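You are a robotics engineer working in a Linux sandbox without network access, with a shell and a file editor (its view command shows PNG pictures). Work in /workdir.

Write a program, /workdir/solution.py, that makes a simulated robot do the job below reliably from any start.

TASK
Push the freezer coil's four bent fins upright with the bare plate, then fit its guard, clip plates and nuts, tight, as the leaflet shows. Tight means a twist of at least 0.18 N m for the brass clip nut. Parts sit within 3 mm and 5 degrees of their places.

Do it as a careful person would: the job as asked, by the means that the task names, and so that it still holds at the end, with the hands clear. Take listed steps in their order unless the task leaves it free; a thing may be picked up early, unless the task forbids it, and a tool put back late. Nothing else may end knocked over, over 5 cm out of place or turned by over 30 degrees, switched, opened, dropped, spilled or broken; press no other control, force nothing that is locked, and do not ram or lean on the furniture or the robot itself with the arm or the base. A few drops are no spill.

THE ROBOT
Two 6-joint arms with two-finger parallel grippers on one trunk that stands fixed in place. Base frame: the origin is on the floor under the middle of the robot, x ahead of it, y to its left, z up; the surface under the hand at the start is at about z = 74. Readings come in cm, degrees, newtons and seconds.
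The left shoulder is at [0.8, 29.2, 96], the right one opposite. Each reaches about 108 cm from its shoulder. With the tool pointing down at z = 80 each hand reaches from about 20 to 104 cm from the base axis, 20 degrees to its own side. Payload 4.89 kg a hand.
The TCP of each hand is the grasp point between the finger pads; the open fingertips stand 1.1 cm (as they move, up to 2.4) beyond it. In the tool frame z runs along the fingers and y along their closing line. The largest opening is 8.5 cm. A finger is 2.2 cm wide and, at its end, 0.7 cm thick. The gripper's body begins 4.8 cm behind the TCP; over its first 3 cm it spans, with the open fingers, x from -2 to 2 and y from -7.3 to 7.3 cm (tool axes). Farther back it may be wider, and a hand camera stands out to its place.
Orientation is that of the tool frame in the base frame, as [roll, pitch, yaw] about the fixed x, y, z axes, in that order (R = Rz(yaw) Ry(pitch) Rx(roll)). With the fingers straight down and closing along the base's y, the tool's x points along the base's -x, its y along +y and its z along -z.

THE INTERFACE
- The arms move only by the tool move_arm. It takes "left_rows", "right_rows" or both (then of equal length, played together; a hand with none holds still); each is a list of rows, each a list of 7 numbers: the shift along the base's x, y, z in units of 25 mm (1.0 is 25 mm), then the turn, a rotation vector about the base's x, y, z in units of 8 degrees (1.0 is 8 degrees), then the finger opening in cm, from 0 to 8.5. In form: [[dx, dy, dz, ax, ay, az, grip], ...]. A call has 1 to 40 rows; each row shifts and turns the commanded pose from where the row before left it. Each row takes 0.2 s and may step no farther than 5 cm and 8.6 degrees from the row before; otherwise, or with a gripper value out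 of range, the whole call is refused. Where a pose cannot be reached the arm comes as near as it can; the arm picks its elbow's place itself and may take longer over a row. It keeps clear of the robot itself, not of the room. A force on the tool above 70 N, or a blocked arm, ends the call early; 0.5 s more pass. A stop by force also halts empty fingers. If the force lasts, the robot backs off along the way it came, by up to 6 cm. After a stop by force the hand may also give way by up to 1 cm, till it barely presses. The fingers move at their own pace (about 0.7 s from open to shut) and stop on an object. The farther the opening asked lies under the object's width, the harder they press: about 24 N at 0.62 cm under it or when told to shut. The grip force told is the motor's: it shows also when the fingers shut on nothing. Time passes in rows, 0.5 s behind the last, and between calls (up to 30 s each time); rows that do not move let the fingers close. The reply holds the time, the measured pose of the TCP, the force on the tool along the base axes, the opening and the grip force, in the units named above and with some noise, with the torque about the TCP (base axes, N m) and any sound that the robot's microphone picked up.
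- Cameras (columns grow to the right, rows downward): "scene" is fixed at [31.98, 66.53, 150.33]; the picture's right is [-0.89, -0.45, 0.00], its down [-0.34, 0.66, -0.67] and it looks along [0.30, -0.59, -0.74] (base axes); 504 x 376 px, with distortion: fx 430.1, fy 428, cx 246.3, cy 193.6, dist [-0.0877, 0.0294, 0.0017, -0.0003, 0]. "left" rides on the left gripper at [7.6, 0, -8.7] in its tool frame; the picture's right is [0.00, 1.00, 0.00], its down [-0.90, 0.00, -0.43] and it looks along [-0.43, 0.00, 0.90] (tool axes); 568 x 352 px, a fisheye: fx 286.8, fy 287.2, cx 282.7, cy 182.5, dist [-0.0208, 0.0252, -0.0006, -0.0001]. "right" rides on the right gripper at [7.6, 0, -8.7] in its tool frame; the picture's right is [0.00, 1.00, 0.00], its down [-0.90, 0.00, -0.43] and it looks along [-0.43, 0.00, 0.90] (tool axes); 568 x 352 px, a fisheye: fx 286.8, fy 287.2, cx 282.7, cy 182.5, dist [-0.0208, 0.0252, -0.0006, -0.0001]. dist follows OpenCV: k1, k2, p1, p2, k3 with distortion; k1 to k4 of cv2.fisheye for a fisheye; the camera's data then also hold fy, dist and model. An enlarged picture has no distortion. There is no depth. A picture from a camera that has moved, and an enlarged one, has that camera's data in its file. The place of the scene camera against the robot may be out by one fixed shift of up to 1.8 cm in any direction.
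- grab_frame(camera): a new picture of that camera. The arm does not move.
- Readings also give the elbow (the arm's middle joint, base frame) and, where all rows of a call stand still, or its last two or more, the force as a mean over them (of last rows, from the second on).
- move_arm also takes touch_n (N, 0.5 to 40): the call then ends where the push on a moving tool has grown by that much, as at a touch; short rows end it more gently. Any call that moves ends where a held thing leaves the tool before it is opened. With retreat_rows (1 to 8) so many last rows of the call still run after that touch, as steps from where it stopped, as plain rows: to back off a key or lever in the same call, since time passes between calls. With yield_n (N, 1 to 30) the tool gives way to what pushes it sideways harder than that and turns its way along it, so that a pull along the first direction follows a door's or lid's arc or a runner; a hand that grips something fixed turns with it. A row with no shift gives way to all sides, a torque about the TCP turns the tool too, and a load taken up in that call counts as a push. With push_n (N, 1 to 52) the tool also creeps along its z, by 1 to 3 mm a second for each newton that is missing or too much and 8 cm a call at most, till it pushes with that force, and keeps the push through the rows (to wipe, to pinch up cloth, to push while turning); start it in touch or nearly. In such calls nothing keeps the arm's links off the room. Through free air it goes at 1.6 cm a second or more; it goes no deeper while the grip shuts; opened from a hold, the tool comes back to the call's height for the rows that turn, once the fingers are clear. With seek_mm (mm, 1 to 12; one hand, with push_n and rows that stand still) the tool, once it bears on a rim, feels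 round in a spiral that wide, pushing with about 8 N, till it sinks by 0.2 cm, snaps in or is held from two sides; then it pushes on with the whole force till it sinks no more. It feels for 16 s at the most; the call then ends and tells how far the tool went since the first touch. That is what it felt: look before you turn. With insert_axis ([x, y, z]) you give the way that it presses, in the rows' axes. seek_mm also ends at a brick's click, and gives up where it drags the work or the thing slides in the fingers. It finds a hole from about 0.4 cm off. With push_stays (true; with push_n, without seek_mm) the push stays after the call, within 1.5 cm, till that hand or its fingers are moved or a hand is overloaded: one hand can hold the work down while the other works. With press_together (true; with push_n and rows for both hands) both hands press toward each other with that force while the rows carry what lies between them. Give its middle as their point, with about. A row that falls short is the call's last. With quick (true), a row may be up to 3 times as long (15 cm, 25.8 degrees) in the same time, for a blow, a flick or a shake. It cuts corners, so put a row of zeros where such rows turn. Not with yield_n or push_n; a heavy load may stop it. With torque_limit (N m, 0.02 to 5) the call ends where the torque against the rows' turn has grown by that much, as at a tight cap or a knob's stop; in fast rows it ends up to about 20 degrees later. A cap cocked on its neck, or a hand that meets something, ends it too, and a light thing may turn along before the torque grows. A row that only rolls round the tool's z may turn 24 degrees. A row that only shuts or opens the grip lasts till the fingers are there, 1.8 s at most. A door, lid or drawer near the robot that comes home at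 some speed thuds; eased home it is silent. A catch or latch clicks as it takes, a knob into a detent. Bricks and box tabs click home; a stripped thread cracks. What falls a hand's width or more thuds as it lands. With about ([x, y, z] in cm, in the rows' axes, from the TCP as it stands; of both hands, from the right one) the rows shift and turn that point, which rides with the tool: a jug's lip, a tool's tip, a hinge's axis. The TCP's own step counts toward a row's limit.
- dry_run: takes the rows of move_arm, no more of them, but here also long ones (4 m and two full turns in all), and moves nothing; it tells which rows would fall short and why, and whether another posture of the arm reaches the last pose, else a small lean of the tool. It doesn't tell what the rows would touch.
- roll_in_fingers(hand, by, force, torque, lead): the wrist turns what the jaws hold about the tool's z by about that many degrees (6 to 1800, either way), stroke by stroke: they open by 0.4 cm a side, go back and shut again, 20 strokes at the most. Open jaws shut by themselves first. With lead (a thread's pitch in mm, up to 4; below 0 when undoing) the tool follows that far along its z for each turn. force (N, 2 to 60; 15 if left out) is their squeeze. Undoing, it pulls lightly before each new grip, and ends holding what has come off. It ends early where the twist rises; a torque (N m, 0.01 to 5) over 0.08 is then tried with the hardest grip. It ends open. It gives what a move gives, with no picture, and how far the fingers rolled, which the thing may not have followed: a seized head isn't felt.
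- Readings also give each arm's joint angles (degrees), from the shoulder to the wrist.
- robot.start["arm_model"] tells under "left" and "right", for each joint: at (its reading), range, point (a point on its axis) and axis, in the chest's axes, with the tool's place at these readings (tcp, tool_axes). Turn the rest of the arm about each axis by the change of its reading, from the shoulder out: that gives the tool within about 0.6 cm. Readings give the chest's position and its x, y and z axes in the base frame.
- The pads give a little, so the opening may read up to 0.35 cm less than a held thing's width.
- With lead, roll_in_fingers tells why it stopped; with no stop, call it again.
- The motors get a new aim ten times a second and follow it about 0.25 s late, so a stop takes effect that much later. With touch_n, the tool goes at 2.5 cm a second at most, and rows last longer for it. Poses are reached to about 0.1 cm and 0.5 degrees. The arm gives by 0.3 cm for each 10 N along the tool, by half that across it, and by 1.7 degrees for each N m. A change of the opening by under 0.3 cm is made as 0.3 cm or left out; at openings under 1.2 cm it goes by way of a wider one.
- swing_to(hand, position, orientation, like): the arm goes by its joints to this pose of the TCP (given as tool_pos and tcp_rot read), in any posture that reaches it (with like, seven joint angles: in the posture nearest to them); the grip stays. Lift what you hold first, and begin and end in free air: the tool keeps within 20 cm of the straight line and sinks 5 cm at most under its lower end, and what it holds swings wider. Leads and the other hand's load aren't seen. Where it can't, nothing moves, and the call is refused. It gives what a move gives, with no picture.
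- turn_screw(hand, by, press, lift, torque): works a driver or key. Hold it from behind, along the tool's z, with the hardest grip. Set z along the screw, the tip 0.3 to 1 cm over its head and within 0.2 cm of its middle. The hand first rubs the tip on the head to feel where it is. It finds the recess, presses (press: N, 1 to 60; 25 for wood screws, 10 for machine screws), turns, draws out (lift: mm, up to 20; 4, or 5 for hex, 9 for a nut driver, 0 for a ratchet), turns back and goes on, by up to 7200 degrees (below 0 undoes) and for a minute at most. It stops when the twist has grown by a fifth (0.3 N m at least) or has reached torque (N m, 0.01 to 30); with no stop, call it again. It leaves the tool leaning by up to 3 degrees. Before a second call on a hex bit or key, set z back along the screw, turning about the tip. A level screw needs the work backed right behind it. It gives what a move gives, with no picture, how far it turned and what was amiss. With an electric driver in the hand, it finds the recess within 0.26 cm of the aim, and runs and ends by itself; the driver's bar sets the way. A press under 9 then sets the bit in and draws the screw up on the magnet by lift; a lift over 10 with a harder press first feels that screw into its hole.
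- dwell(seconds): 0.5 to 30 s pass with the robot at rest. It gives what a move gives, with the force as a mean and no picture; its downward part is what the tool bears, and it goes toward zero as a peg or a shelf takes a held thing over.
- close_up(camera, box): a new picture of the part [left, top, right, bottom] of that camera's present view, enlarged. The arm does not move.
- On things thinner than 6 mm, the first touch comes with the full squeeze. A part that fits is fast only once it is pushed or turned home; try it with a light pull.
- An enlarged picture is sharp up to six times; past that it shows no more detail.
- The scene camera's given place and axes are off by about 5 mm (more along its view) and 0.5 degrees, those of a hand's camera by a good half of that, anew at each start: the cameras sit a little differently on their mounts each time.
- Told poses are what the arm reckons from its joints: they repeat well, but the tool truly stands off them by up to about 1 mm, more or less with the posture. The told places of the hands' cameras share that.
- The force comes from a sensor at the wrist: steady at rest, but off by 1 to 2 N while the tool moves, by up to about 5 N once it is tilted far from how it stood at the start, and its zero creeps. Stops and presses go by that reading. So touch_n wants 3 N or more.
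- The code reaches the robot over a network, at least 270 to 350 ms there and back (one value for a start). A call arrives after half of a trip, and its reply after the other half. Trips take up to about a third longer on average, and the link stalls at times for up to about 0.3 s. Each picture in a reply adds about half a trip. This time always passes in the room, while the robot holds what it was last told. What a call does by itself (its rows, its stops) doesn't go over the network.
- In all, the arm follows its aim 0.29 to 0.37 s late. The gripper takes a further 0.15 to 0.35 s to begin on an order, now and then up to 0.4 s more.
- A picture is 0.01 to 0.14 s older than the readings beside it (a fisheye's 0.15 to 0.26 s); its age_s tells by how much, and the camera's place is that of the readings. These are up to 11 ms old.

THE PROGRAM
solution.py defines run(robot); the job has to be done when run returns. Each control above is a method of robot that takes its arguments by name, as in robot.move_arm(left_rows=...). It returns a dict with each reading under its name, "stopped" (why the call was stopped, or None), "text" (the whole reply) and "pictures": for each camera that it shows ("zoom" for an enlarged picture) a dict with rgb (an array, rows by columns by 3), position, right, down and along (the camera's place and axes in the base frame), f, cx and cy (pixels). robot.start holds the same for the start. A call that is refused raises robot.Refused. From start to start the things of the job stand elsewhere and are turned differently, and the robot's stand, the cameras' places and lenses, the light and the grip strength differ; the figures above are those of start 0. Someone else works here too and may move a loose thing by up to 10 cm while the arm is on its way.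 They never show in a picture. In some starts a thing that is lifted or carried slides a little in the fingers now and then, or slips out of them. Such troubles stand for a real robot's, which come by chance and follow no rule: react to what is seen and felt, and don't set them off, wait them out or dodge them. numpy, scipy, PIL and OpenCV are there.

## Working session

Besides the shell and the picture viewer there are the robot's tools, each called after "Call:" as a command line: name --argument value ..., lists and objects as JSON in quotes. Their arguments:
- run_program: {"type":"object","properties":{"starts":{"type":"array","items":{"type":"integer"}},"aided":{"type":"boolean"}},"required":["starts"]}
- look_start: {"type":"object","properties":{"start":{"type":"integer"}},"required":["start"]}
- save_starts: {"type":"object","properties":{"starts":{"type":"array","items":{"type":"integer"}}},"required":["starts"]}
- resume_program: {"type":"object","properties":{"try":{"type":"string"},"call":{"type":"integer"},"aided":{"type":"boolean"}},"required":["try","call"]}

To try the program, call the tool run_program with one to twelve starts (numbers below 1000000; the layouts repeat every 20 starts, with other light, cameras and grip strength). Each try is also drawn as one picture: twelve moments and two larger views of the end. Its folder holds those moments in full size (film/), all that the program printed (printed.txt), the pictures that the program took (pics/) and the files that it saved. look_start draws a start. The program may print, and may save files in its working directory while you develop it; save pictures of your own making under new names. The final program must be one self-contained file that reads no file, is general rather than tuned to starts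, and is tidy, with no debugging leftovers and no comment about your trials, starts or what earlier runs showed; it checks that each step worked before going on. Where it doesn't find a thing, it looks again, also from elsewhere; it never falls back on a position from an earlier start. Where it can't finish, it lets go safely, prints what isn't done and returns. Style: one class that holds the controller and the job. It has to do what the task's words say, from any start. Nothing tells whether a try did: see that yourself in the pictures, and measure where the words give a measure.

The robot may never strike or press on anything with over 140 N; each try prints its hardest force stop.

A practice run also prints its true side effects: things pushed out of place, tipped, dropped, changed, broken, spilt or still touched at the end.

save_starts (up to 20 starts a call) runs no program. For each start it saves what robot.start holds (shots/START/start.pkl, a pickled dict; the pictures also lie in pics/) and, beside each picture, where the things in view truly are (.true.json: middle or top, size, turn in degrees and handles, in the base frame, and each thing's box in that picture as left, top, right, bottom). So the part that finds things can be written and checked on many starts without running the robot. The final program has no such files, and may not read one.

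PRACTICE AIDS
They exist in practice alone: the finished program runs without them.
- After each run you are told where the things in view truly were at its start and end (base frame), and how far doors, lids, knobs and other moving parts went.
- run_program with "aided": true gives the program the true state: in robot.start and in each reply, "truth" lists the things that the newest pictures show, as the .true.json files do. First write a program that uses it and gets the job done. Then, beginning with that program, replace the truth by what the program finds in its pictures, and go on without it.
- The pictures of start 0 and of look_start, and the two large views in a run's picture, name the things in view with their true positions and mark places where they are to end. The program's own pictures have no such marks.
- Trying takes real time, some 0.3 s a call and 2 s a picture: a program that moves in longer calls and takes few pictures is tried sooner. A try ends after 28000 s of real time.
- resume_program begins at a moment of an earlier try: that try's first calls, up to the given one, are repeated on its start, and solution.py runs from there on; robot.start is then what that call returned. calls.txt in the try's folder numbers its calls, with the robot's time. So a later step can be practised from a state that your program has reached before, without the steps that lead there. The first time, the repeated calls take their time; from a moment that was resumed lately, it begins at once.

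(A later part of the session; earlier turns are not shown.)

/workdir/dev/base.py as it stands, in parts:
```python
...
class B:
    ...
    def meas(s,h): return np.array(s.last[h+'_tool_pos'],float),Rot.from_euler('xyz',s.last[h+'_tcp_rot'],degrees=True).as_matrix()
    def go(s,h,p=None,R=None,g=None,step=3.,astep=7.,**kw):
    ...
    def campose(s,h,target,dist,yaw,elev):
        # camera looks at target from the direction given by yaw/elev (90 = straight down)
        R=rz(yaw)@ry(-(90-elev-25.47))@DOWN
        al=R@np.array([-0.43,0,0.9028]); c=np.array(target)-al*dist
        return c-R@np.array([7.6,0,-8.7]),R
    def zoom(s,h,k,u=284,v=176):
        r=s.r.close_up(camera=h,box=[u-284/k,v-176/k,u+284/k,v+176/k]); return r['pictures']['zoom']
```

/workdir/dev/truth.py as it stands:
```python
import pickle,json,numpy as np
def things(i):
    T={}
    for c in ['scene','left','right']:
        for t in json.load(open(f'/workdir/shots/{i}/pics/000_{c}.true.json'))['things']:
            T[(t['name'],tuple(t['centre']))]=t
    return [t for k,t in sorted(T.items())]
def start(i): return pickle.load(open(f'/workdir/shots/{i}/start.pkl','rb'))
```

View /tmp/a.png

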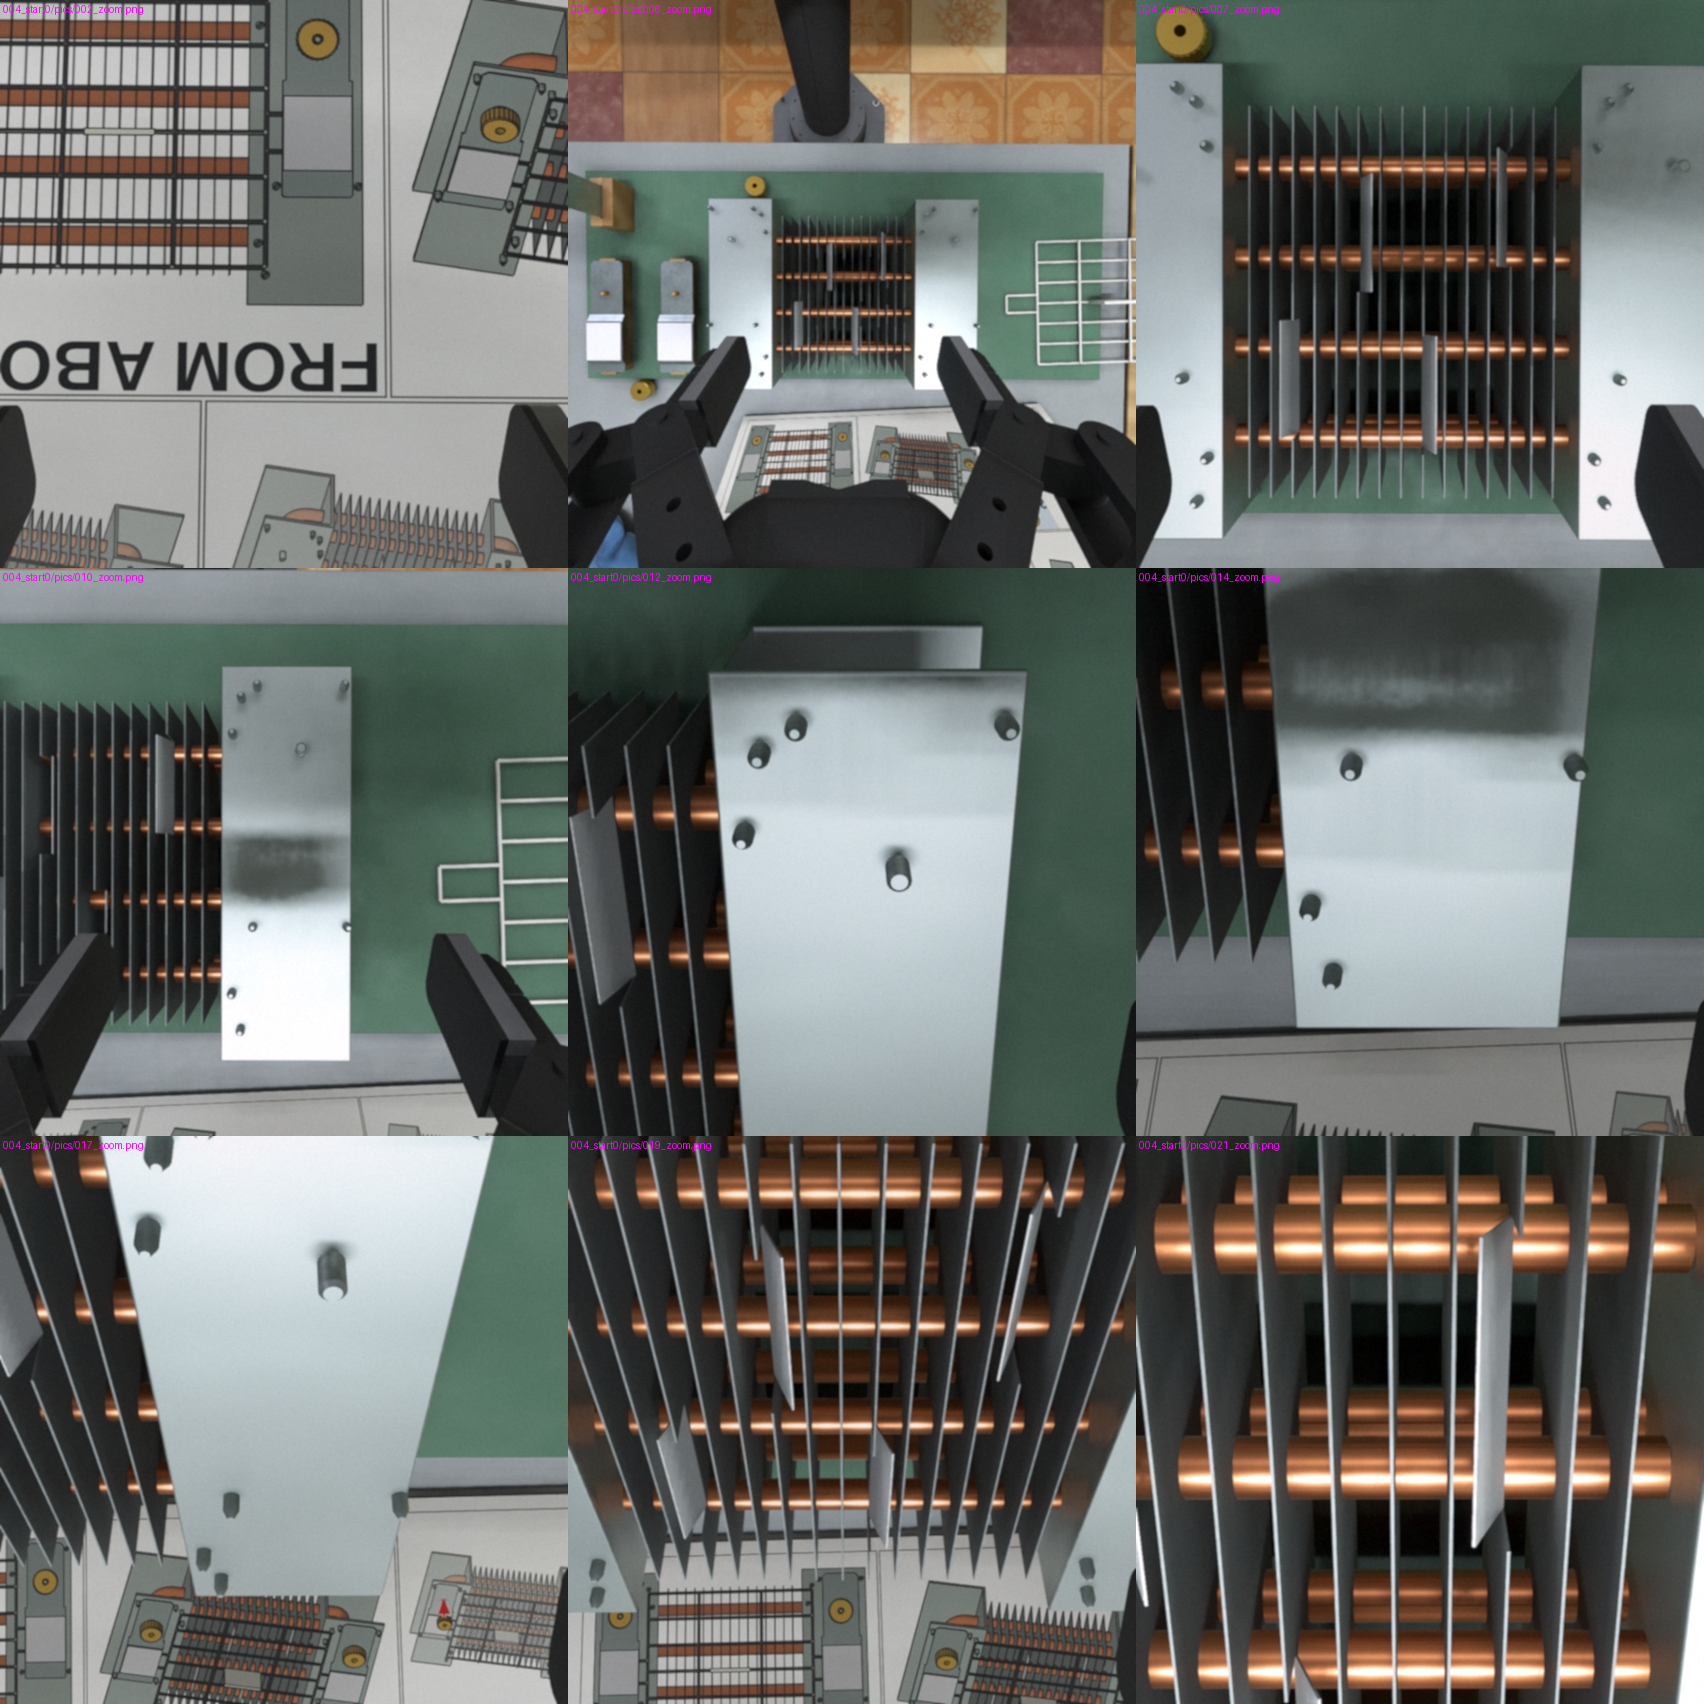

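View /tmp/b.png

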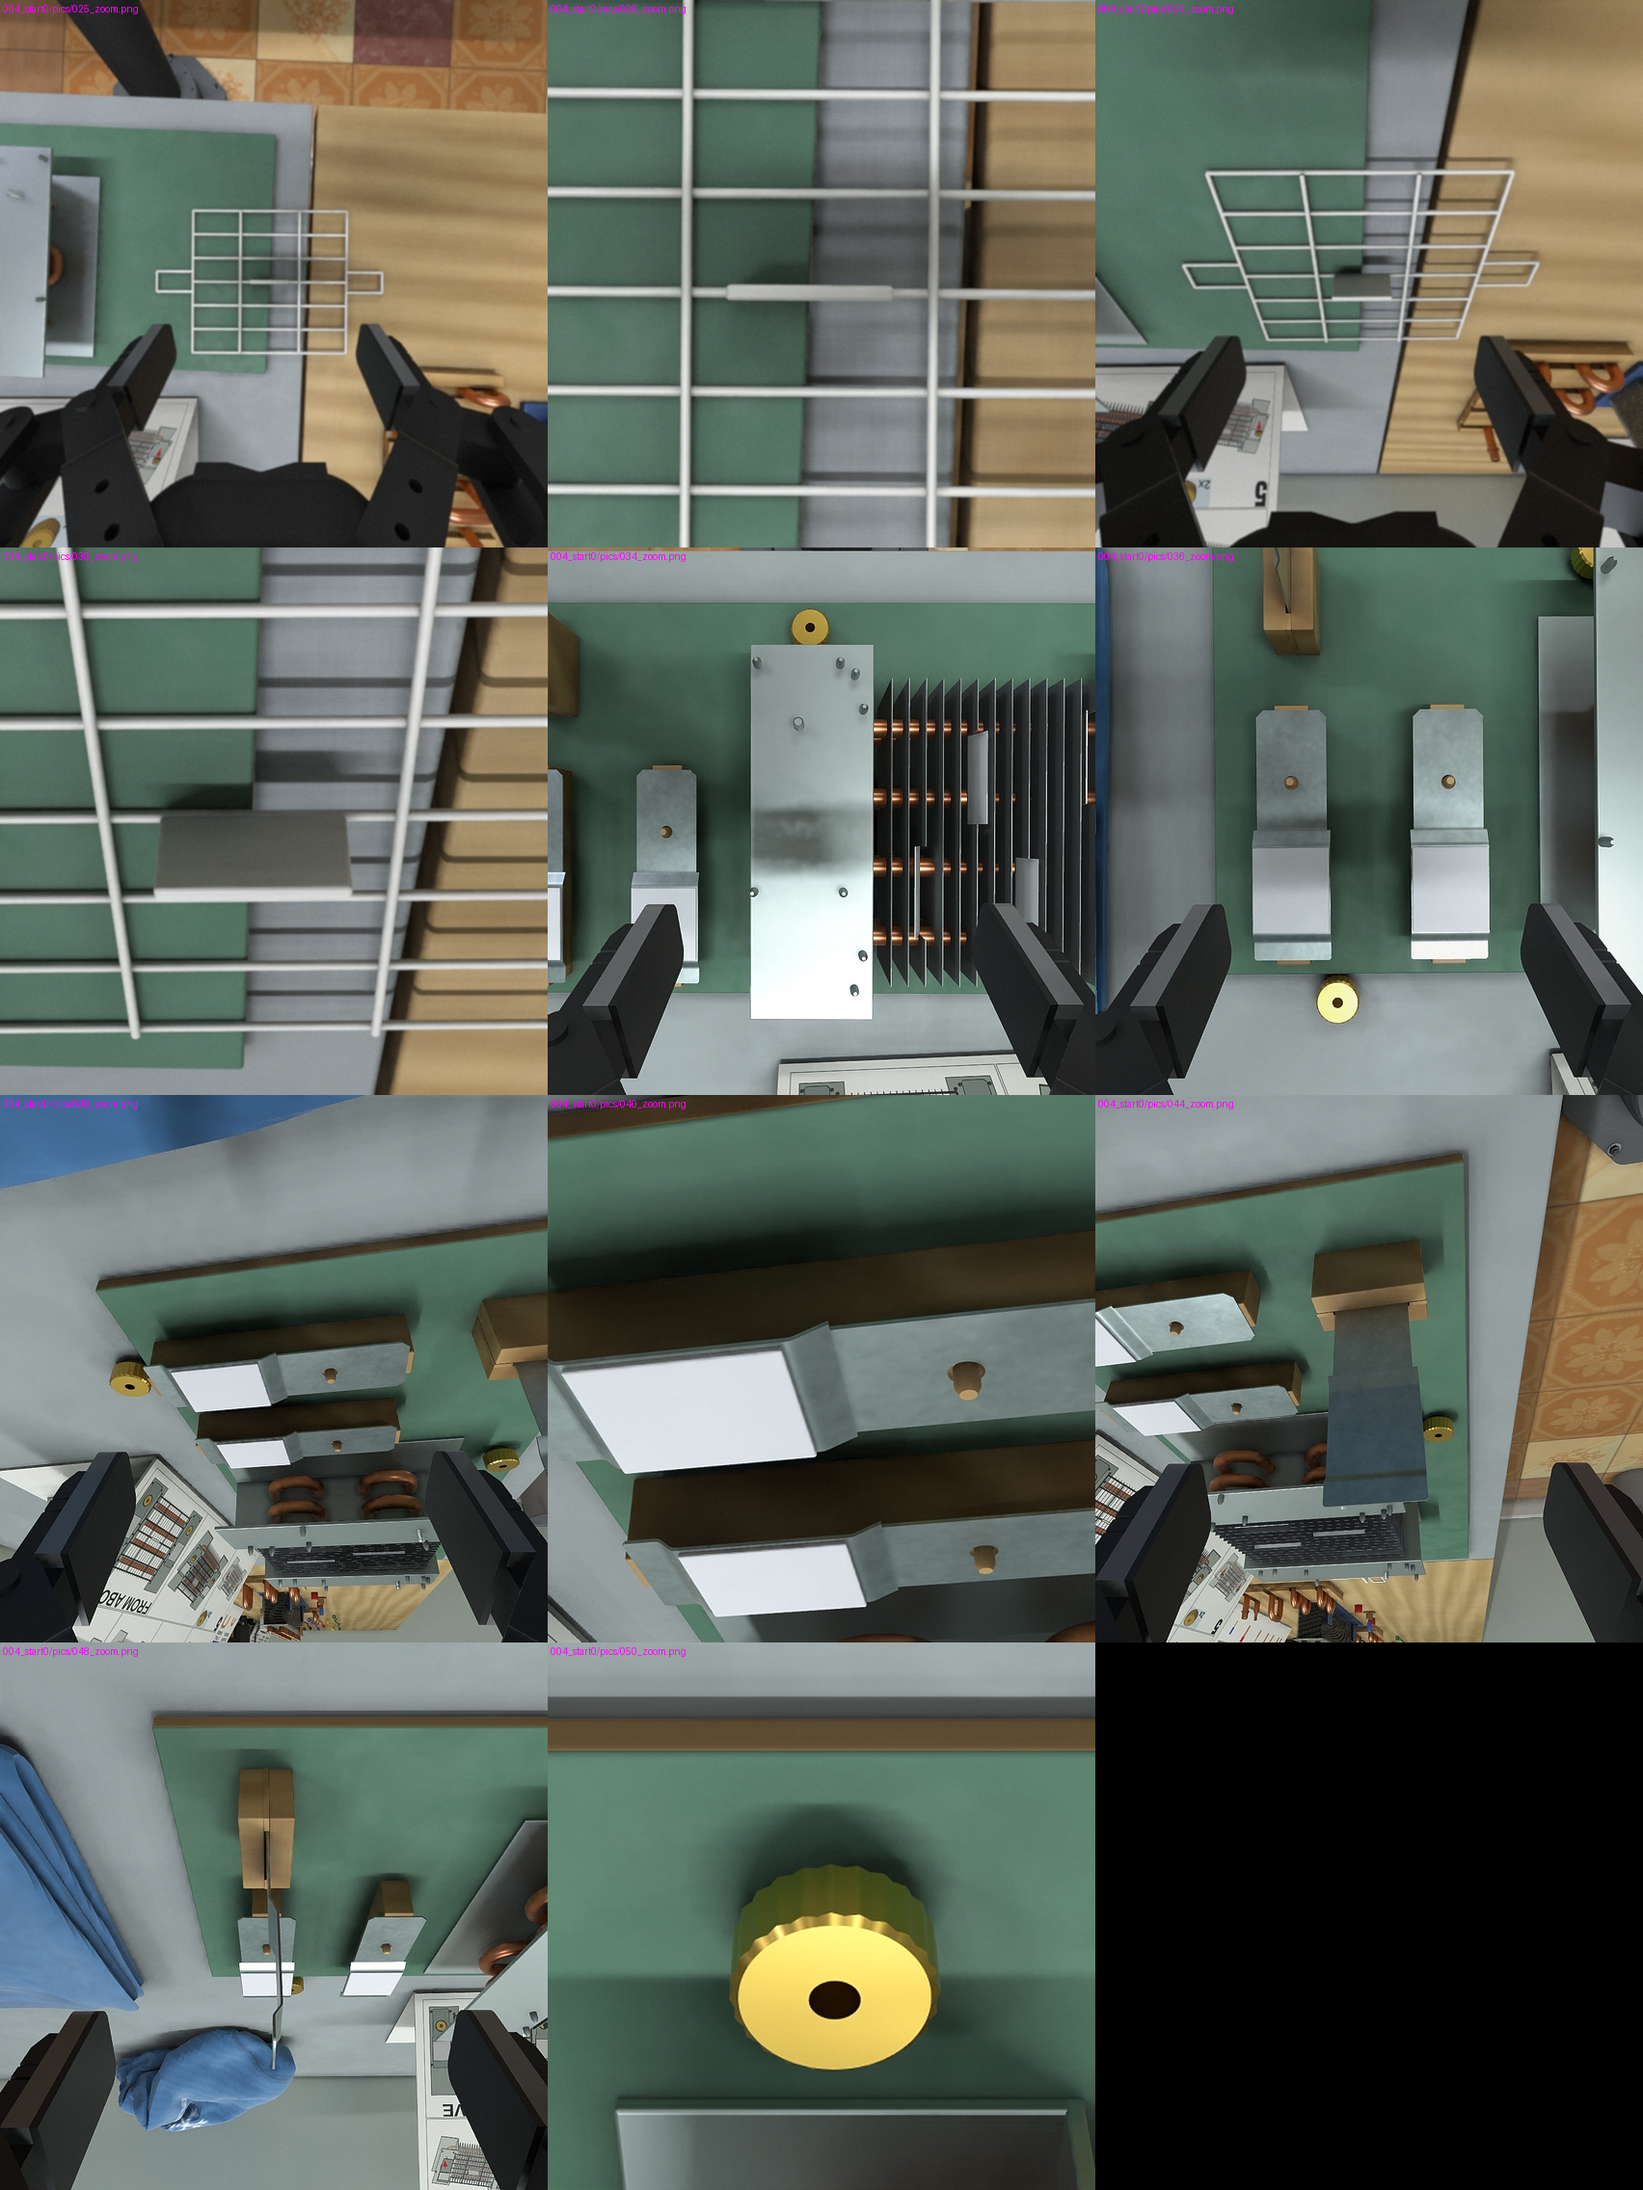

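```bash
cd /workdir; cat > dev/vis.py <<'E'
import numpy as np, cv2, json, glob, pickle
from PIL import Image
from scipy.spatial.transform import Rotation as Rot
from scipy.optimize import least_squares
from scipy.ndimage import map_coordinates
DOWN=np.diag([-1.,1,-1])
def rz(d): return Rot.from_euler('z',d,degrees=True).as_matrix()
def load(f):
    p=json.load(open(f.replace('.png','.json')))
    for k in('position','right','down','along'): p[k]=np.array(p[k],float)
    p['rgb']=np.array(Image.open(f).convert('RGB')); p['file']=f
    return p
def axes(p):
    M=np.array([p['right'],p['down'],p['along']]).T
    U,_,V=np.linalg.svd(M); return U@V
def proj(p,P,cal=None):
    c=(np.asarray(P,float)-p['position'])@axes(p)
    if cal is not None: c=(c-cal[:3])@Rot.from_rotvec(cal[3:6],degrees=True).as_matrix()
    return np.stack([p['f']*c[...,0]/c[...,2]+p['cx'],p['f']*c[...,1]/c[...,2]+p['cy']],-1)
def ray(p,uv,cal=None):
    cal=np.zeros(6) if cal is None else cal
    d=np.array([(uv[0]-p['cx'])/p['f'],(uv[1]-p['cy'])/p['f'],1.])
    A=axes(p); d=A@Rot.from_rotvec(cal[3:6],degrees=True).as_matrix()@d
    return p['position']+A@cal[:3],d/np.linalg.norm(d)
def back(p,uv,z,cal=None):
    o,d=ray(p,uv,cal); return o+d*(z-o[2])/d[2]
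def tri(rays):
    A=sum(np.eye(3)-np.outer(d,d) for o,d in rays); b=sum((np.eye(3)-np.outer(d,d))@o for o,d in rays)
    X=np.linalg.solve(A,b); return X,max(np.linalg.norm(np.cross(X-o,d)) for o,d in rays)
E
python3 - <<'E'
import sys; sys.path.insert(0,'dev')
from vis import *
from truth import *
np.set_printoptions(precision=2,suppress=True)
for i in range(8):
    s=start(i)
    for h in('left','right'):
        R=Rot.from_euler('xyz',s[h+'_tcp_rot'],degrees=True).as_matrix(); p=s['pictures'][h]
        print(i,h,R.T@(p['position']-s[h+'_tool_pos']),np.round(R.T@p['along'],4),np.round(R.T@p['right'],4),p['f'],p['cx'],p['cy'],p['fy'],p['dist'],p['rgb'].shape)
C=np.array([65.6,-2.7,0]);L=lambda P:(P-C)@rz(-9)
P=lambda n:load(f'runs/004_start0/pics/{n:03d}_zoom.png')
a,b=P(10),P(12)
for u,v in [((222,99),(141,106)),((351,99),(458,104)),((257,116),(228,165)),((241,128),(190,193)),((232,165),(174,274)),((345,116),(443,164)),((301,179),(331,315))]:
    X,e=tri([ray(a,u),ray(b,v)]);print(L(X),round(e,3))
for u in [(222,99),(351,99),(350,492),(222,492)]: print(L(back(a,u,82)))
E
```

```text
0 left [ 7.66  0.12 -8.59] [-0.43 -0.    0.9 ] [-0.  1.  0.] 286.8 282.7 182.5 287.2 [-0.02  0.03 -0.   -0.  ] (352, 568, 3)
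0 right [ 7.66 -0.04 -8.7 ] [-0.43 -0.    0.9 ] [-0.  1.  0.] 286.8 282.7 182.5 287.2 [-0.02  0.03 -0.   -0.  ] (352, 568, 3)
1 left [ 7.64  0.08 -8.56] [-0.43 -0.    0.9 ] [0. 1. 0.] 286.8 282.7 182.5 287.2 [-0.02  0.03 -0.   -0.  ] (352, 568, 3)
1 right [ 7.67 -0.07 -8.7 ] [-0.43  0.    0.9 ] [0. 1. 0.] 286.8 282.7 182.5 287.2 [-0.02  0.03 -0.   -0.  ] (352, 568, 3)
2 left [ 7.66  0.09 -8.59] [-0.43  0.    0.9 ] [ 0.  1. -0.] 286.8 282.7 182.5 287.2 [-0.02  0.03 -0.   -0.  ] (352, 568, 3)
2 right [ 7.67 -0.05 -8.71] [-0.43  0.    0.9 ] [-0.  1. -0.] 286.8 282.7 182.5 287.2 [-0.02  0.03 -0.   -0.  ] (352, 568, 3)
3 left [ 7.69  0.09 -8.53] [-0.43 -0.    0.9 ] [-0.  1.  0.] 286.8 282.7 182.5 287.2 [-0.02  0.03 -0.   -0.  ] (352, 568, 3)
3 right [ 7.7  -0.05 -8.69] [-0.43 -0.    0.9 ] [0. 1. 0.] 286.8 282.7 182.5 287.2 [-0.02  0.03 -0.   -0.  ] (352, 568, 3)
4 left [ 7.67  0.08 -8.55] [-0.43  0.    0.9 ] [ 0.  1. -0.] 286.8 282.7 182.5 287.2 [-0.02  0.03 -0.   -0.  ] (352, 568, 3)
4 right [ 7.68 -0.07 -8.69] [-0.43 -0.    0.9 ] [0. 1. 0.] 286.8 282.7 182.5 287.2 [-0.02  0.03 -0.   -0.  ] (352, 568, 3)
5 left [ 7.67  0.08 -8.58] [-0.43 -0.    0.9 ] [-0.  1.  0.] 286.8 282.7 182.5 287.2 [-0.02  0.03 -0.   -0.  ] (352, 568, 3)
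5 right [ 7.65 -0.08 -8.72] [-0.43 -0.    0.9 ] [-0.  1.  0.] 286.8 282.7 182.5 287.2 [-0.02  0.03 -0.   -0.  ] (352, 568, 3)
6 left [ 7.66  0.1  -8.57] [-0.43 -0.    0.9 ] [0. 1. 0.] 286.8 282.7 182.5 287.2 [-0.02  0.03 -0.   -0.  ] (352, 568, 3)
6 right [ 7.69 -0.06 -8.71] [-0.43 -0.    0.9 ] [0. 1. 0.] 286.8 282.7 182.5 287.2 [-0.02  0.03 -0.   -0.  ] (352, 568, 3)
7 left [ 7.68  0.09 -8.57] [-0.43  0.    0.9 ] [ 0.  1. -0.] 286.8 282.7 182.5 287.2 [-0.02  0.03 -0.   -0.  ] (352, 568, 3)
7 right [ 7.67 -0.07 -8.72] [-0.43  0.    0.9 ] [ 0.  1. -0.] 286.8 282.7 182.5 287.2 [-0.02  0.03 -0.   -0.  ] (352, 568, 3)
[-10.98   7.91  82.12] 0.031
[-11.    14.89  82.11] 0.025
[-9.82  9.83 82.71] 0.011
[-9.18  8.97 82.69] 0.005
[-7.22  8.5  82.66] 0.006
[-9.83 14.51 82.72] 0.011
[-6.37 12.15 83.09] 0.005
[-11.04   7.86  82.  ]
[-11.06  14.93  82.  ]
[10.48 14.93 82.  ]
[10.5   7.92 82.  ]
```

```bash
cd /workdir; cat >> dev/base.py <<'E'
    def shot(s,h,k,u=284,v=176,tag=''):
        p=dict(s.zoom(h,k,u,v)); p['tcp'],p['R']=s.meas(h); p['hand']=h; p['tag']=tag; p['opening']=s.last[h+'_opening']; p['joints']=s.last[h+'_joint angles']
        s.shots=getattr(s,'shots',[])+[p]; return p
    def settle(s): s.last=s.r.dwell(seconds=0.5)
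    def save(s): pickle.dump(s.shots,open('shots.pkl','wb'))
E
cat > /tmp/s.py <<'E'
def run(robot):
    b=B(robot)
    t=[t for t in robot.start['truth'] if t['name']=='freezer coil'][0]
    C=np.array(t['centre'][:2]+[0]);Y=t['yaw']+90
    W=lambda x,y,z: C+rz(Y)@np.array([x,y,z])
    for h,sg in(('left',1),('right',-1)):
        b.go(h,W(-5,0,106),rz(Y)@DOWN)
        for tg,d,yaw,el in [((0,0),32,0,64.5),((0,0),24,0,64.5),((0,10),22,0,64.5),((0,-10),22,0,64.5),((-6,0),28,0,64.5),((0,0),30,45,64.5),((0,0),30,90,64.5),((0,0),30,-45,64.5),((0,0),30,-90,64.5),((0,0),30,0,85),((0,0),30,0,45)]:
            p,R=b.campose(h,W(*tg,82),d,Y+yaw,el); b.go(h,p,R); b.settle()
            b.shot(h,1.7,tag='coil')
        b.go(h,W(-4,0,102),rz(Y)@DOWN); b.settle()
        b.shot(h,3.5,160,270,tag='finger');b.shot(h,3.5,408,270,tag='finger')
        b.go(h,g=0);b.settle();b.settle()
        b.shot(h,4,284,250,tag='shut')
        b.go(h,W(-10,sg*35,108),DOWN,g=8.5)
        if h=='left': pass
    b.save()
E
cat dev/base.py /tmp/s.py > solution.py
```

```text
(no output)
```

Call:
run_program --starts '[0,7,13]' --aided true

```text
start 0: the program ran to its end; ended at 124 s after 86 calls; force stops 0; side effects: none; picture: runs/005_start0/film.png
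truly, at the start (base frame, cm): wire guard middle [72.1, 32.7, 76.2], turned -97.0 degrees; padded clip plate middle [65.1, -24.5, 78.0], turned -9.0 degrees; padded clip plate middle [63.7, -33.3, 78.0], turned -9.0 degrees; brass clip nut middle [74.4, -32.6, 74.8], turned -55.0 degrees; brass clip nut middle [49.6, -12.2, 75.7], turned -172.0 degrees; standing bare plate middle [49.4, -30.7, 82.1], turned 81.0 degrees; first bent freezer fin middle [61.9, 2.6, 80.7], turned to 22.0 degrees (shut 0.0, open 33.0); third bent freezer fin middle [62.1, -3.9, 80.7], turned to 22.0 degrees (shut 0.0, open 33.0); second bent freezer fin middle [70.0, -2.1, 80.7], turned to 22.0 degrees (shut 0.0, open 33.0); freezer coil middle [65.6, -2.7, 78.9], turned -99.0 degrees; fourth bent freezer fin middle [68.2, -8.6, 80.7], turned to 22.0 degrees (shut 0.0, open 33.0); folded work shirt middle [56.8, -59.5, 76.9], turned -98.0 degrees; green kit board middle [63.1, -2.4, 76.2], turned -99.0 degrees; folded work shirt middle [58.6, -59.2, 74.9], turned -100.0 degrees; freezer coil leaflet middle [92.5, 0.3, 87.3], turned -96.0 degrees
truly, at the end (base frame, cm): wire guard middle [72.1, 32.7, 76.2], turned -97.0 degrees; padded clip plate middle [65.1, -24.5, 78.0], turned -9.0 degrees; padded clip plate middle [63.7, -33.3, 78.0], turned -9.0 degrees; brass clip nut middle [74.4, -32.6, 74.8], turned -55.0 degrees; brass clip nut middle [49.6, -12.2, 75.7], turned -172.0 degrees; standing bare plate middle [49.4, -30.7, 82.1], turned 81.0 degrees; folded work shirt middle [56.8, -59.5, 76.9], turned -98.0 degrees; folded work shirt middle [58.6, -59.2, 74.9], turned -100.0 degrees; first bent freezer fin middle [61.9, 2.6, 80.7], turned to 22.0 degrees (shut 0.0, open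 33.0); fourth bent freezer fin middle [68.2, -8.6, 80.7], turned to 22.0 degrees (shut 0.0, open 33.0); short return bend middle [86.9, 48.2, 76.7], turned -99.0 degrees; third bent freezer fin middle [62.1, -3.9, 80.7], turned to 22.0 degrees (shut 0.0, open 33.0)
truly, parts that move: first bent freezer fin turns from 0 (shut) to 33 (open) degrees: 22 at the start, 22 to 22 on the way, 22 at the end; third bent freezer fin turns from 0 (shut) to 33 (open) degrees: 22 at the start, 22 to 22 on the way, 22 at the end; second bent freezer fin turns from 0 (shut) to 33 (open) degrees: 22 at the start, 22 to 22 on the way, 22 at the end; fourth bent freezer fin turns from 0 (shut) to 33 (open) degrees: 22 at the start, 22 to 22 on the way, 22 at the end
 F [0.1, -0.3, -0.2] op 8.52 []
go left [ 61.3   -5.82 100.38] err [-0.03  0.04  0.07] [0.14 0.14 0.  ] F [-0.6, -0.2, -0.4] op 8.52 []
go left [ 64.77  -7.94 100.38] err [ 0.03  0.   -0.01] [-0.11  0.12  0.1 ] F [-0.5, 0.5, -0.1] op 8.52 []
go left [ 62.48   1.6  100.38] err [-0.1   0.08 -0.04] [-0.45  0.17 -0.1 ] F [-0.4, -0.2, -0.1] op 8.52 []
go left [ 66.43   2.54 100.38] err [ 0.09 -0.05  0.03] [ 0.08 -0.32  0.2 ] F [-0.6, -0.5, -0.6] op 8.52 []
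go left [ 67.05  -2.93 101.08] err [-0.05  0.04  0.11] [ 0.02  0.13 -0.2 ] F [0.3, 0.3, -0.5] op 8.52 []
go left [54.6  -0.96 97.55] err [ 0.06  0.05 -0.04] [-0.2  -0.04 -0.07] F [-0.3, -0.4, -0.9] op 8.52 []
go left [ 61.65  -2.07 102.  ] err [-0.04 -0.06  0.04] [ 0.18 -0.13  0.2 ] F [0.0, -0.1, -0.8] op 8.52 []
go left [ 61.58  -2.08 102.05] err [0. 0. 0.] [0. 0. 0.] F [-0.1, -0.1, -0.7] op 0.0 []
go left [ 61.2   33.43 108.  ] err [0.03 0.03 0.02] [-0.2  0.1  0. ] F [-0.7, -0.3, 0.1] op 8.52 []
go right [ 60.66  -1.92 106.  ] err [ 0.09  0.05 -0.01] [0.02 0.1  0.1 ] F [0.1, -0.3, -0.1] op 8.52 []
go right [ 59.51  -1.73 102.19] err [-0.02 -0.09 -0.01] [0.12 0.11 0.1 ] F [0.1, 0.2, 0.5] op 8.52 []
go right [62.91 -2.27 94.97] err [0.01 0.04 0.03] [-0.16 -0.35 -0.4 ] F [-0.2, 0.3, 0.5] op 8.52 []
go right [65.32  7.47 93.16] err [ 0.03 -0.01 -0.02] [-0.06  0.24  0.  ] F [-0.2, 0.1, 0.0] op 8.52 []
go right [ 62.19 -12.29  93.16] err [ 0.01 -0.05 -0.07] [ 0.13  0.21 -0.  ] F [0.1, 0.6, 0.2] op 8.52 []
go right [55.28 -1.07 98.58] err [-0.05 -0.02  0.01] [-0.24 -0.24  0.1 ] F [0.0, -0.2, 0.0] op 8.52 []
go right [ 61.3   -5.82 100.38] err [0.01 0.02 0.01] [0.2  0.06 0.  ] F [-0.2, 0.1, -0.3] op 8.52 []
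go right [ 64.77  -7.94 100.38] err [ 0.06 -0.02 -0.01] [ 0.07 -0.01  0.2 ] F [-0.4, 0.0, -0.5] op 8.52 []
go right [ 62.48   1.6  100.38] err [-0.07  0.03 -0.01] [-0.17  0.12 -0.1 ] F [0.4, 0.0, 0.2] op 8.52 []
go right [ 66.43   2.54 100.38] err [-0.1   0.01 -0.01] [-0.05  0.11  0.1 ] F [-0.5, -0.2, -0.1] op 8.52 []
go right [ 67.05  -2.93 101.08] err [0.01 0.02 0.03] [ 0.41  0.17 -0.04] F [0.8, -0.1, -0.2] op 8.52 []
go right [54.6  -0.96 97.55] err [ 0.02 -0.01  0.03] [-0.14 -0.25 -0.03] F [-0.9, 0.6, 0.5] op 8.52 []
go right [ 61.65  -2.07 102.  ] err [-0.09  0.04 -0.02] [-0.02 -0.1   0.1 ] F [-0.2, 0.0, -0.2] op 8.52 []
go right [ 61.57  -2.04 102.  ] err [0. 0. 0.] [0. 0. 0.] F [-0.3, -0.1, -0.2] op 0.0 []
go right [ 50.25 -35.7  108.  ] err [0.03 0.04 0.02] [ 0.1 -0.  -0.1] F [-0.1, 0.8, 0.2] op 8.52 []

start 7: the program ran to its end; ended at 132 s after 86 calls; force stops 0; side effects: none; picture: runs/005_start7/film.png
truly, at the start (base frame, cm): wire guard middle [43.3, 54.4, 76.2], turned 7.0 degrees; padded clip plate middle [51.3, -0.1, 78.0], turned 9.0 degrees; padded clip plate middle [52.6, -9.0, 78.0], turned 9.0 degrees; brass clip nut middle [33.9, -7.1, 75.7], turned 84.0 degrees; brass clip nut middle [28.0, 4.3, 75.3], turned 102.0 degrees; standing bare plate middle [38.3, -10.9, 82.1], turned 99.0 degrees; second bent freezer fin middle [49.0, 22.6, 80.7], turned to 22.0 degrees (shut 0.0, open 33.0); fourth bent freezer fin middle [49.4, 16.0, 80.7], turned to 22.0 degrees (shut 0.0, open 33.0); freezer coil leaflet middle [73.2, 20.9, 87.3], turned -78.0 degrees; first bent freezer fin middle [39.9, 24.6, 80.7], turned to 22.0 degrees (shut 0.0, open 33.0); folded work shirt middle [54.1, -36.0, 76.9], turned -80.0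 degrees; folded work shirt middle [55.7, -35.3, 74.9], turned -83.0 degrees; freezer coil middle [45.0, 20.7, 78.9], turned -81.0 degrees; third bent freezer fin middle [42.1, 18.5, 80.7], turned to 22.0 degrees (shut 0.0, open 33.0); green kit board middle [42.6, 20.3, 76.2], turned -81.0 degrees; short return bend middle [55.2, 76.5, 76.7], turned -81.0 degrees
truly, at the end (base frame, cm): wire guard middle [43.3, 54.4, 76.2], turned 7.0 degrees; padded clip plate middle [51.3, -0.1, 78.0], turned 9.0 degrees; padded clip plate middle [52.6, -9.0, 78.0], turned 9.0 degrees; brass clip nut middle [33.9, -7.1, 75.7], turned 84.0 degrees; brass clip nut middle [28.0, 4.3, 75.3], turned 102.0 degrees; standing bare plate middle [38.3, -10.9, 82.1], turned 99.0 degrees; folded work shirt middle [54.1, -36.0, 76.9], turned -80.0 degrees; folded work shirt middle [55.7, -35.3, 74.9], turned -83.0 degrees; first bent freezer fin middle [39.9, 24.6, 80.7], turned to 22.0 degrees (shut 0.0, open 33.0); fourth bent freezer fin middle [49.4, 16.0, 80.7], turned to 22.0 degrees (shut 0.0, open 33.0); short return bend middle [49.7, 75.7, 76.7], turned -81.0 degrees; third bent freezer fin middle [42.1, 18.5, 80.7], turned to 22.0 degrees (shut 0.0, open 33.0)
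truly, parts that move: second bent freezer fin turns from 0 (shut) to 33 (open) degrees: 22 at the start, 22 to 22 on the way, 22 at the end; fourth bent freezer fin turns from 0 (shut) to 33 (open) degrees: 22 at the start, 22 to 22 on the way, 22 at the end; first bent freezer fin turns from 0 (shut) to 33 (open) degrees: 22 at the start, 22 to 22 on the way, 22 at the end; third bent freezer fin turns from 0 (shut) to 33 (open) degrees: 22 at the start, 22 to 22 on the way, 22 at the end
 -0.3] op 8.53 []
go left [ 41.88  16.4  100.38] err [0.03 0.02 0.03] [ 0.44 -0.2  -0.1 ] F [0.1, 0.1, -0.6] op 8.53 []
go left [ 45.83  15.46 100.38] err [ 0.05 -0.02  0.03] [-0.18 -0.33  0.  ] F [-0.1, 0.3, -0.1] op 8.53 []
go left [ 40.7   23.82 100.38] err [-0.08  0.07 -0.03] [ 0.08 -0.39  0.  ] F [0.3, 0.2, 0.1] op 8.53 []
go left [ 44.17  25.94 100.38] err [ 0.07 -0.04 -0.  ] [0.11 0.12 0.1 ] F [0.3, 0.1, 0.0] op 8.53 []
go left [ 46.45  20.93 101.08] err [ 0.09 -0.09 -0.01] [-0.07 -0.18 -0.07] F [0.7, -0.2, -0.9] op 8.53 []
go left [34.   18.96 97.55] err [-0.04  0.    0.04] [ 0.03 -0.17  0.2 ] F [-0.5, 0.4, 0.8] op 8.53 []
go left [ 41.05  20.07 102.  ] err [-0.02 -0.06 -0.03] [ 0.02 -0.1   0.  ] F [0.4, -0.2, -0.3] op 8.53 []
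go left [ 41.04  20.04 102.  ] err [0. 0. 0.] [0. 0. 0.] F [0.3, -0.1, -0.4] op 0.0 []
go left [ 29.65  53.7  108.  ] err [-0.03 -0.02  0.01] [-0.2 -0.   0.2] F [0.1, -0.3, -0.3] op 8.53 []
go right [ 40.06  19.92 106.  ] err [-0.04  0.06 -0.05] [-0.28 -0.15 -0.1 ] F [0.4, -0.9, 0.1] op 8.53 []
go right [ 38.91  19.73 102.19] err [ 0.   -0.05 -0.01] [ 0.28  0.18 -0.1 ] F [0.0, -0.7, 0.7] op 8.53 []
go right [42.31 20.27 94.97] err [-0.01  0.07 -0.02] [-0.32  0.08  0.4 ] F [-0.1, -0.3, 0.3] op 8.53 []
go right [41.59 30.29 93.16] err [ 0.06  0.   -0.  ] [ 0.06  0.24 -0.1 ] F [0.4, -0.7, 0.9] op 8.53 []
go right [44.72 10.53 93.16] err [-0.    0.01 -0.02] [ 0.54 -0.19 -0.1 ] F [-0.1, -0.1, 0.3] op 8.53 []
go right [34.68 19.07 98.58] err [-0.06 -0.02  0.02] [-0.47 -0.25 -0.1 ] F [0.1, -0.3, -0.1] op 8.53 []
go right [ 41.88  16.4  100.38] err [ 0.03 -0.02 -0.02] [ 0.06 -0.04  0.1 ] F [-0.3, 0.0, 0.3] op 8.53 []
go right [ 45.83  15.46 100.38] err [ 0.05 -0.03 -0.08] [-0.08  0.29  0.1 ] F [-0.4, 0.0, -0.1] op 8.53 []
go right [ 40.7   23.82 100.38] err [-0.06  0.08 -0.  ] [-0.25  0.34 -0.1 ] F [0.2, -0.2, 0.8] op 8.53 []
go right [ 44.17  25.94 100.38] err [-0.01 -0.08 -0.04] [-0.15 -0.13  0.1 ] F [-0.4, -0.6, 0.3] op 8.53 []
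go right [ 46.45  20.93 101.08] err [-0.04  0.09 -0.04] [ 0.07  0.14 -0.24] F [0.8, 0.8, 0.2] op 8.53 []
go right [34.   18.96 97.55] err [ 0.01 -0.1   0.07] [-0.1   0.01 -0.13] F [-0.6, -1.5, 0.2] op 8.53 []
go right [ 41.05  20.07 102.  ] err [-0.04 -0.01 -0.06] [-0.02  0.1   0.  ] F [-0.5, -0.5, 0.5] op 8.53 []
go right [ 41.    20.1  101.91] err [0. 0. 0.] [-0.   0.  -0.1] F [-0.4, -0.9, 0.2] op 0.0 []
go right [ 40.6  -15.43 108.  ] err [-0.02  0.05  0.11] [ 0.  -0.2  0.2] F [0.0, 0.2, 0.2] op 8.53 []

start 13: the program ran to its end; ended at 121 s after 86 calls; force stops 0; side effects: none; picture: runs/005_start13/film.png
truly, at the start (base frame, cm): wire guard middle [49.2, 17.7, 76.2], turned -8.0 degrees; padded clip plate middle [48.1, -30.7, 78.0], turned -8.0 degrees; padded clip plate middle [46.8, -39.6, 78.0], turned -8.0 degrees; brass clip nut middle [54.9, -35.4, 75.7], turned 87.0 degrees; brass clip nut middle [43.8, -44.2, 75.7], turned -8.0 degrees; second bent freezer fin middle [52.4, -8.3, 80.7], turned to 22.0 degrees (shut 0.0, open 33.0); fourth bent freezer fin middle [50.8, -14.7, 80.7], turned to 22.0 degrees (shut 0.0, open 33.0); first bent freezer fin middle [44.3, -3.7, 80.7], turned to 22.0 degrees (shut 0.0, open 33.0); third bent freezer fin middle [44.6, -10.2, 80.7], turned to 22.0 degrees (shut 0.0, open 33.0); freezer coil middle [48.1, -9.0, 78.9], turned -98.0 degrees; freezer coil leaflet middle [73.8, -15.9, 87.3], turned -92.0 degrees; folded work shirt middle [40.5, -65.9, 76.9], turned -97.0 degrees; green kit board middle [45.6, -8.6, 76.2], turned -98.0 degrees; folded work shirt middle [42.3, -65.6, 74.9], turned -99.0 degrees; standing bare plate middle [32.5, -37.3, 82.1], turned 82.0 degrees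; blue work shirt middle [85.4, -55.7, 77.5], its own corners (two of the hem, then the upper outer ends) [[90.3, -42.4, 74.2], [86.1, -64.2, 74.1], [91.7, -57.4, 74.2], [85.8, -46.9, 77.9]], the middle of its top edge [90.7, -53.0, 76.6], 15% lying open
truly, at the end (base frame, cm): wire guard middle [49.2, 17.7, 76.2], turned -8.0 degrees; padded clip plate middle [48.1, -30.7, 78.0], turned -8.0 degrees; padded clip plate middle [46.8, -39.6, 78.0], turned -8.0 degrees; brass clip nut middle [54.9, -35.4, 75.7], turned 87.0 degrees; brass clip nut middle [43.8, -44.2, 75.7], turned -8.0 degrees; standing bare plate middle [32.5, -37.3, 82.1], turned 82.0 degrees; folded work shirt middle [40.5, -65.9, 76.9], turned -97.0 degrees; folded work shirt middle [42.3, -65.6, 74.9], turned -99.0 degrees; first bent freezer fin middle [44.3, -3.7, 80.7], turned to 22.0 degrees (shut 0.0, open 33.0); fourth bent freezer fin middle [50.8, -14.7, 80.7], turned to 22.0 degrees (shut 0.0, open 33.0); short return bend middle [68.3, 42.4, 76.7], turned -98.0 degrees; third bent freezer fin middle [44.6, -10.2, 80.7], turned to 22.0 degrees (shut 0.0, open 33.0)
truly, parts that move: second bent freezer fin turns from 0 (shut) to 33 (open) degrees: 22 at the start, 22 to 22 on the way, 22 at the end; fourth bent freezer fin turns from 0 (shut) to 33 (open) degrees: 22 at the start, 22 to 22 on the way, 22 at the end; first bent freezer fin turns from 0 (shut) to 33 (open) degrees: 22 at the start, 22 to 22 on the way, 22 at the end; third bent freezer fin turns from 0 (shut) to 33 (open) degrees: 22 at the start, 22 to 22 on the way, 22 at the end
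9, -0.2, -0.9] op 8.52 []
go left [ 43.86 -12.2  100.38] err [-0.08  0.08 -0.  ] [ 0.06  0.08 -0.4 ] F [-0.2, 0.3, -0.6] op 8.52 []
go left [ 47.36 -14.26 100.38] err [-0.03 -0.06 -0.  ] [0.08 0.09 0.2 ] F [0.4, 0.1, -0.1] op 8.52 []
go left [ 44.9   -4.76 100.38] err [ 0.1   0.04 -0.01] [-0.38  0.22 -0.  ] F [0.8, -0.5, -1.2] op 8.52 []
go left [ 48.84  -3.74 100.38] err [-0.03 -0.02 -0.  ] [ 0.16  0.18 -0.1 ] F [0.2, -0.1, -0.3] op 8.52 []
go left [ 49.55  -9.2  101.08] err [-0.06 -0.02 -0.02] [-0.09  0.04 -0.17] F [-0.6, 0.2, -1.2] op 8.52 []
go left [37.07 -7.45 97.55] err [ 0.01 -0.02 -0.04] [0.19 0.   0.07] F [1.2, 0.8, 0.1] op 8.52 []
go left [ 44.14  -8.44 102.  ] err [-0.07  0.02  0.05] [ 0.07 -0.21  0.3 ] F [0.7, 0.1, -0.3] op 8.52 []
go left [ 44.09  -8.43 102.03] err [0. 0. 0.] [0. 0. 0.] F [0.7, 0.0, -0.3] op 0.0 []
go left [ 43.07  27.05 108.  ] err [-0.04 -0.    0.  ] [-0.4  0.2 -0.2] F [0.9, -0.3, -0.5] op 8.52 []
go right [ 43.15  -8.3  106.  ] err [ 0.05 -0.05  0.  ] [0.01 0.1  0.  ] F [-0.3, -0.1, 0.1] op 8.52 []
go right [ 41.99  -8.14 102.19] err [-0.06  0.   -0.02] [-0.12 -0.15  0.1 ] F [-0.1, 0.0, 0.1] op 8.52 []
go right [45.4  -8.62 94.97] err [0.   0.01 0.04] [-0.11 -0.06  0.1 ] F [-0.1, 0.0, 0.3] op 8.52 []
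go right [47.64  1.16 93.16] err [ 0.02  0.03 -0.04] [ 0.05  0.33 -0.2 ] F [-0.2, -0.4, 0.3] op 8.52 []
go right [ 44.86 -18.64  93.16] err [ 0.01 -0.03 -0.06] [-0.01 -0.07  0.1 ] F [-0.1, 0.3, -0.1] op 8.52 []
go right [37.75 -7.55 98.58] err [-0.04 -0.01  0.03] [ 0.19 -0.1   0.1 ] F [-0.5, -0.2, 0.1] op 8.52 []
go right [ 43.86 -12.2  100.38] err [-0.01 -0.02  0.05] [0.12 0.   0.1 ] F [0.0, 0.0, -0.2] op 8.52 []
go right [ 47.36 -14.26 100.38] err [ 0.01  0.02 -0.09] [ 0.06 -0.11 -0.  ] F [-0.5, -0.2, -0.1] op 8.52 []
go right [ 44.9   -4.76 100.38] err [ 0.08 -0.06 -0.08] [ 0.34 -0.24  0.1 ] F [-0.3, -0.2, 0.1] op 8.52 []
go right [ 48.84  -3.74 100.38] err [ 0.    0.08 -0.04] [ 0.2   0.48 -0.1 ] F [-0.2, 0.0, -0.2] op 8.52 []
go right [ 49.55  -9.2  101.08] err [-0.06 -0.13 -0.02] [-0.1  -0.06 -0.17] F [-0.4, 0.8, -0.9] op 8.52 []
go right [37.07 -7.45 97.55] err [ 0.01  0.07 -0.03] [ 0.08 -0.08  0.03] F [-0.3, -0.2, 0.5] op 8.52 []
go right [ 44.14  -8.44 102.  ] err [-0.01  0.01  0.06] [0.21 0.07 0.2 ] F [-0.1, 0.2, -0.3] op 8.52 []
go right [ 44.14  -8.44 102.05] err [0. 0. 0.] [0. 0. 0.] F [0.1, -0.2, -0.1] op 0.0 []
go right [ 33.33 -42.27 108.  ] err [-0.01  0.07  0.05] [-0.2 -0.2 -0. ] F [0.3, 0.5, -0.2] op 8.48 []
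```

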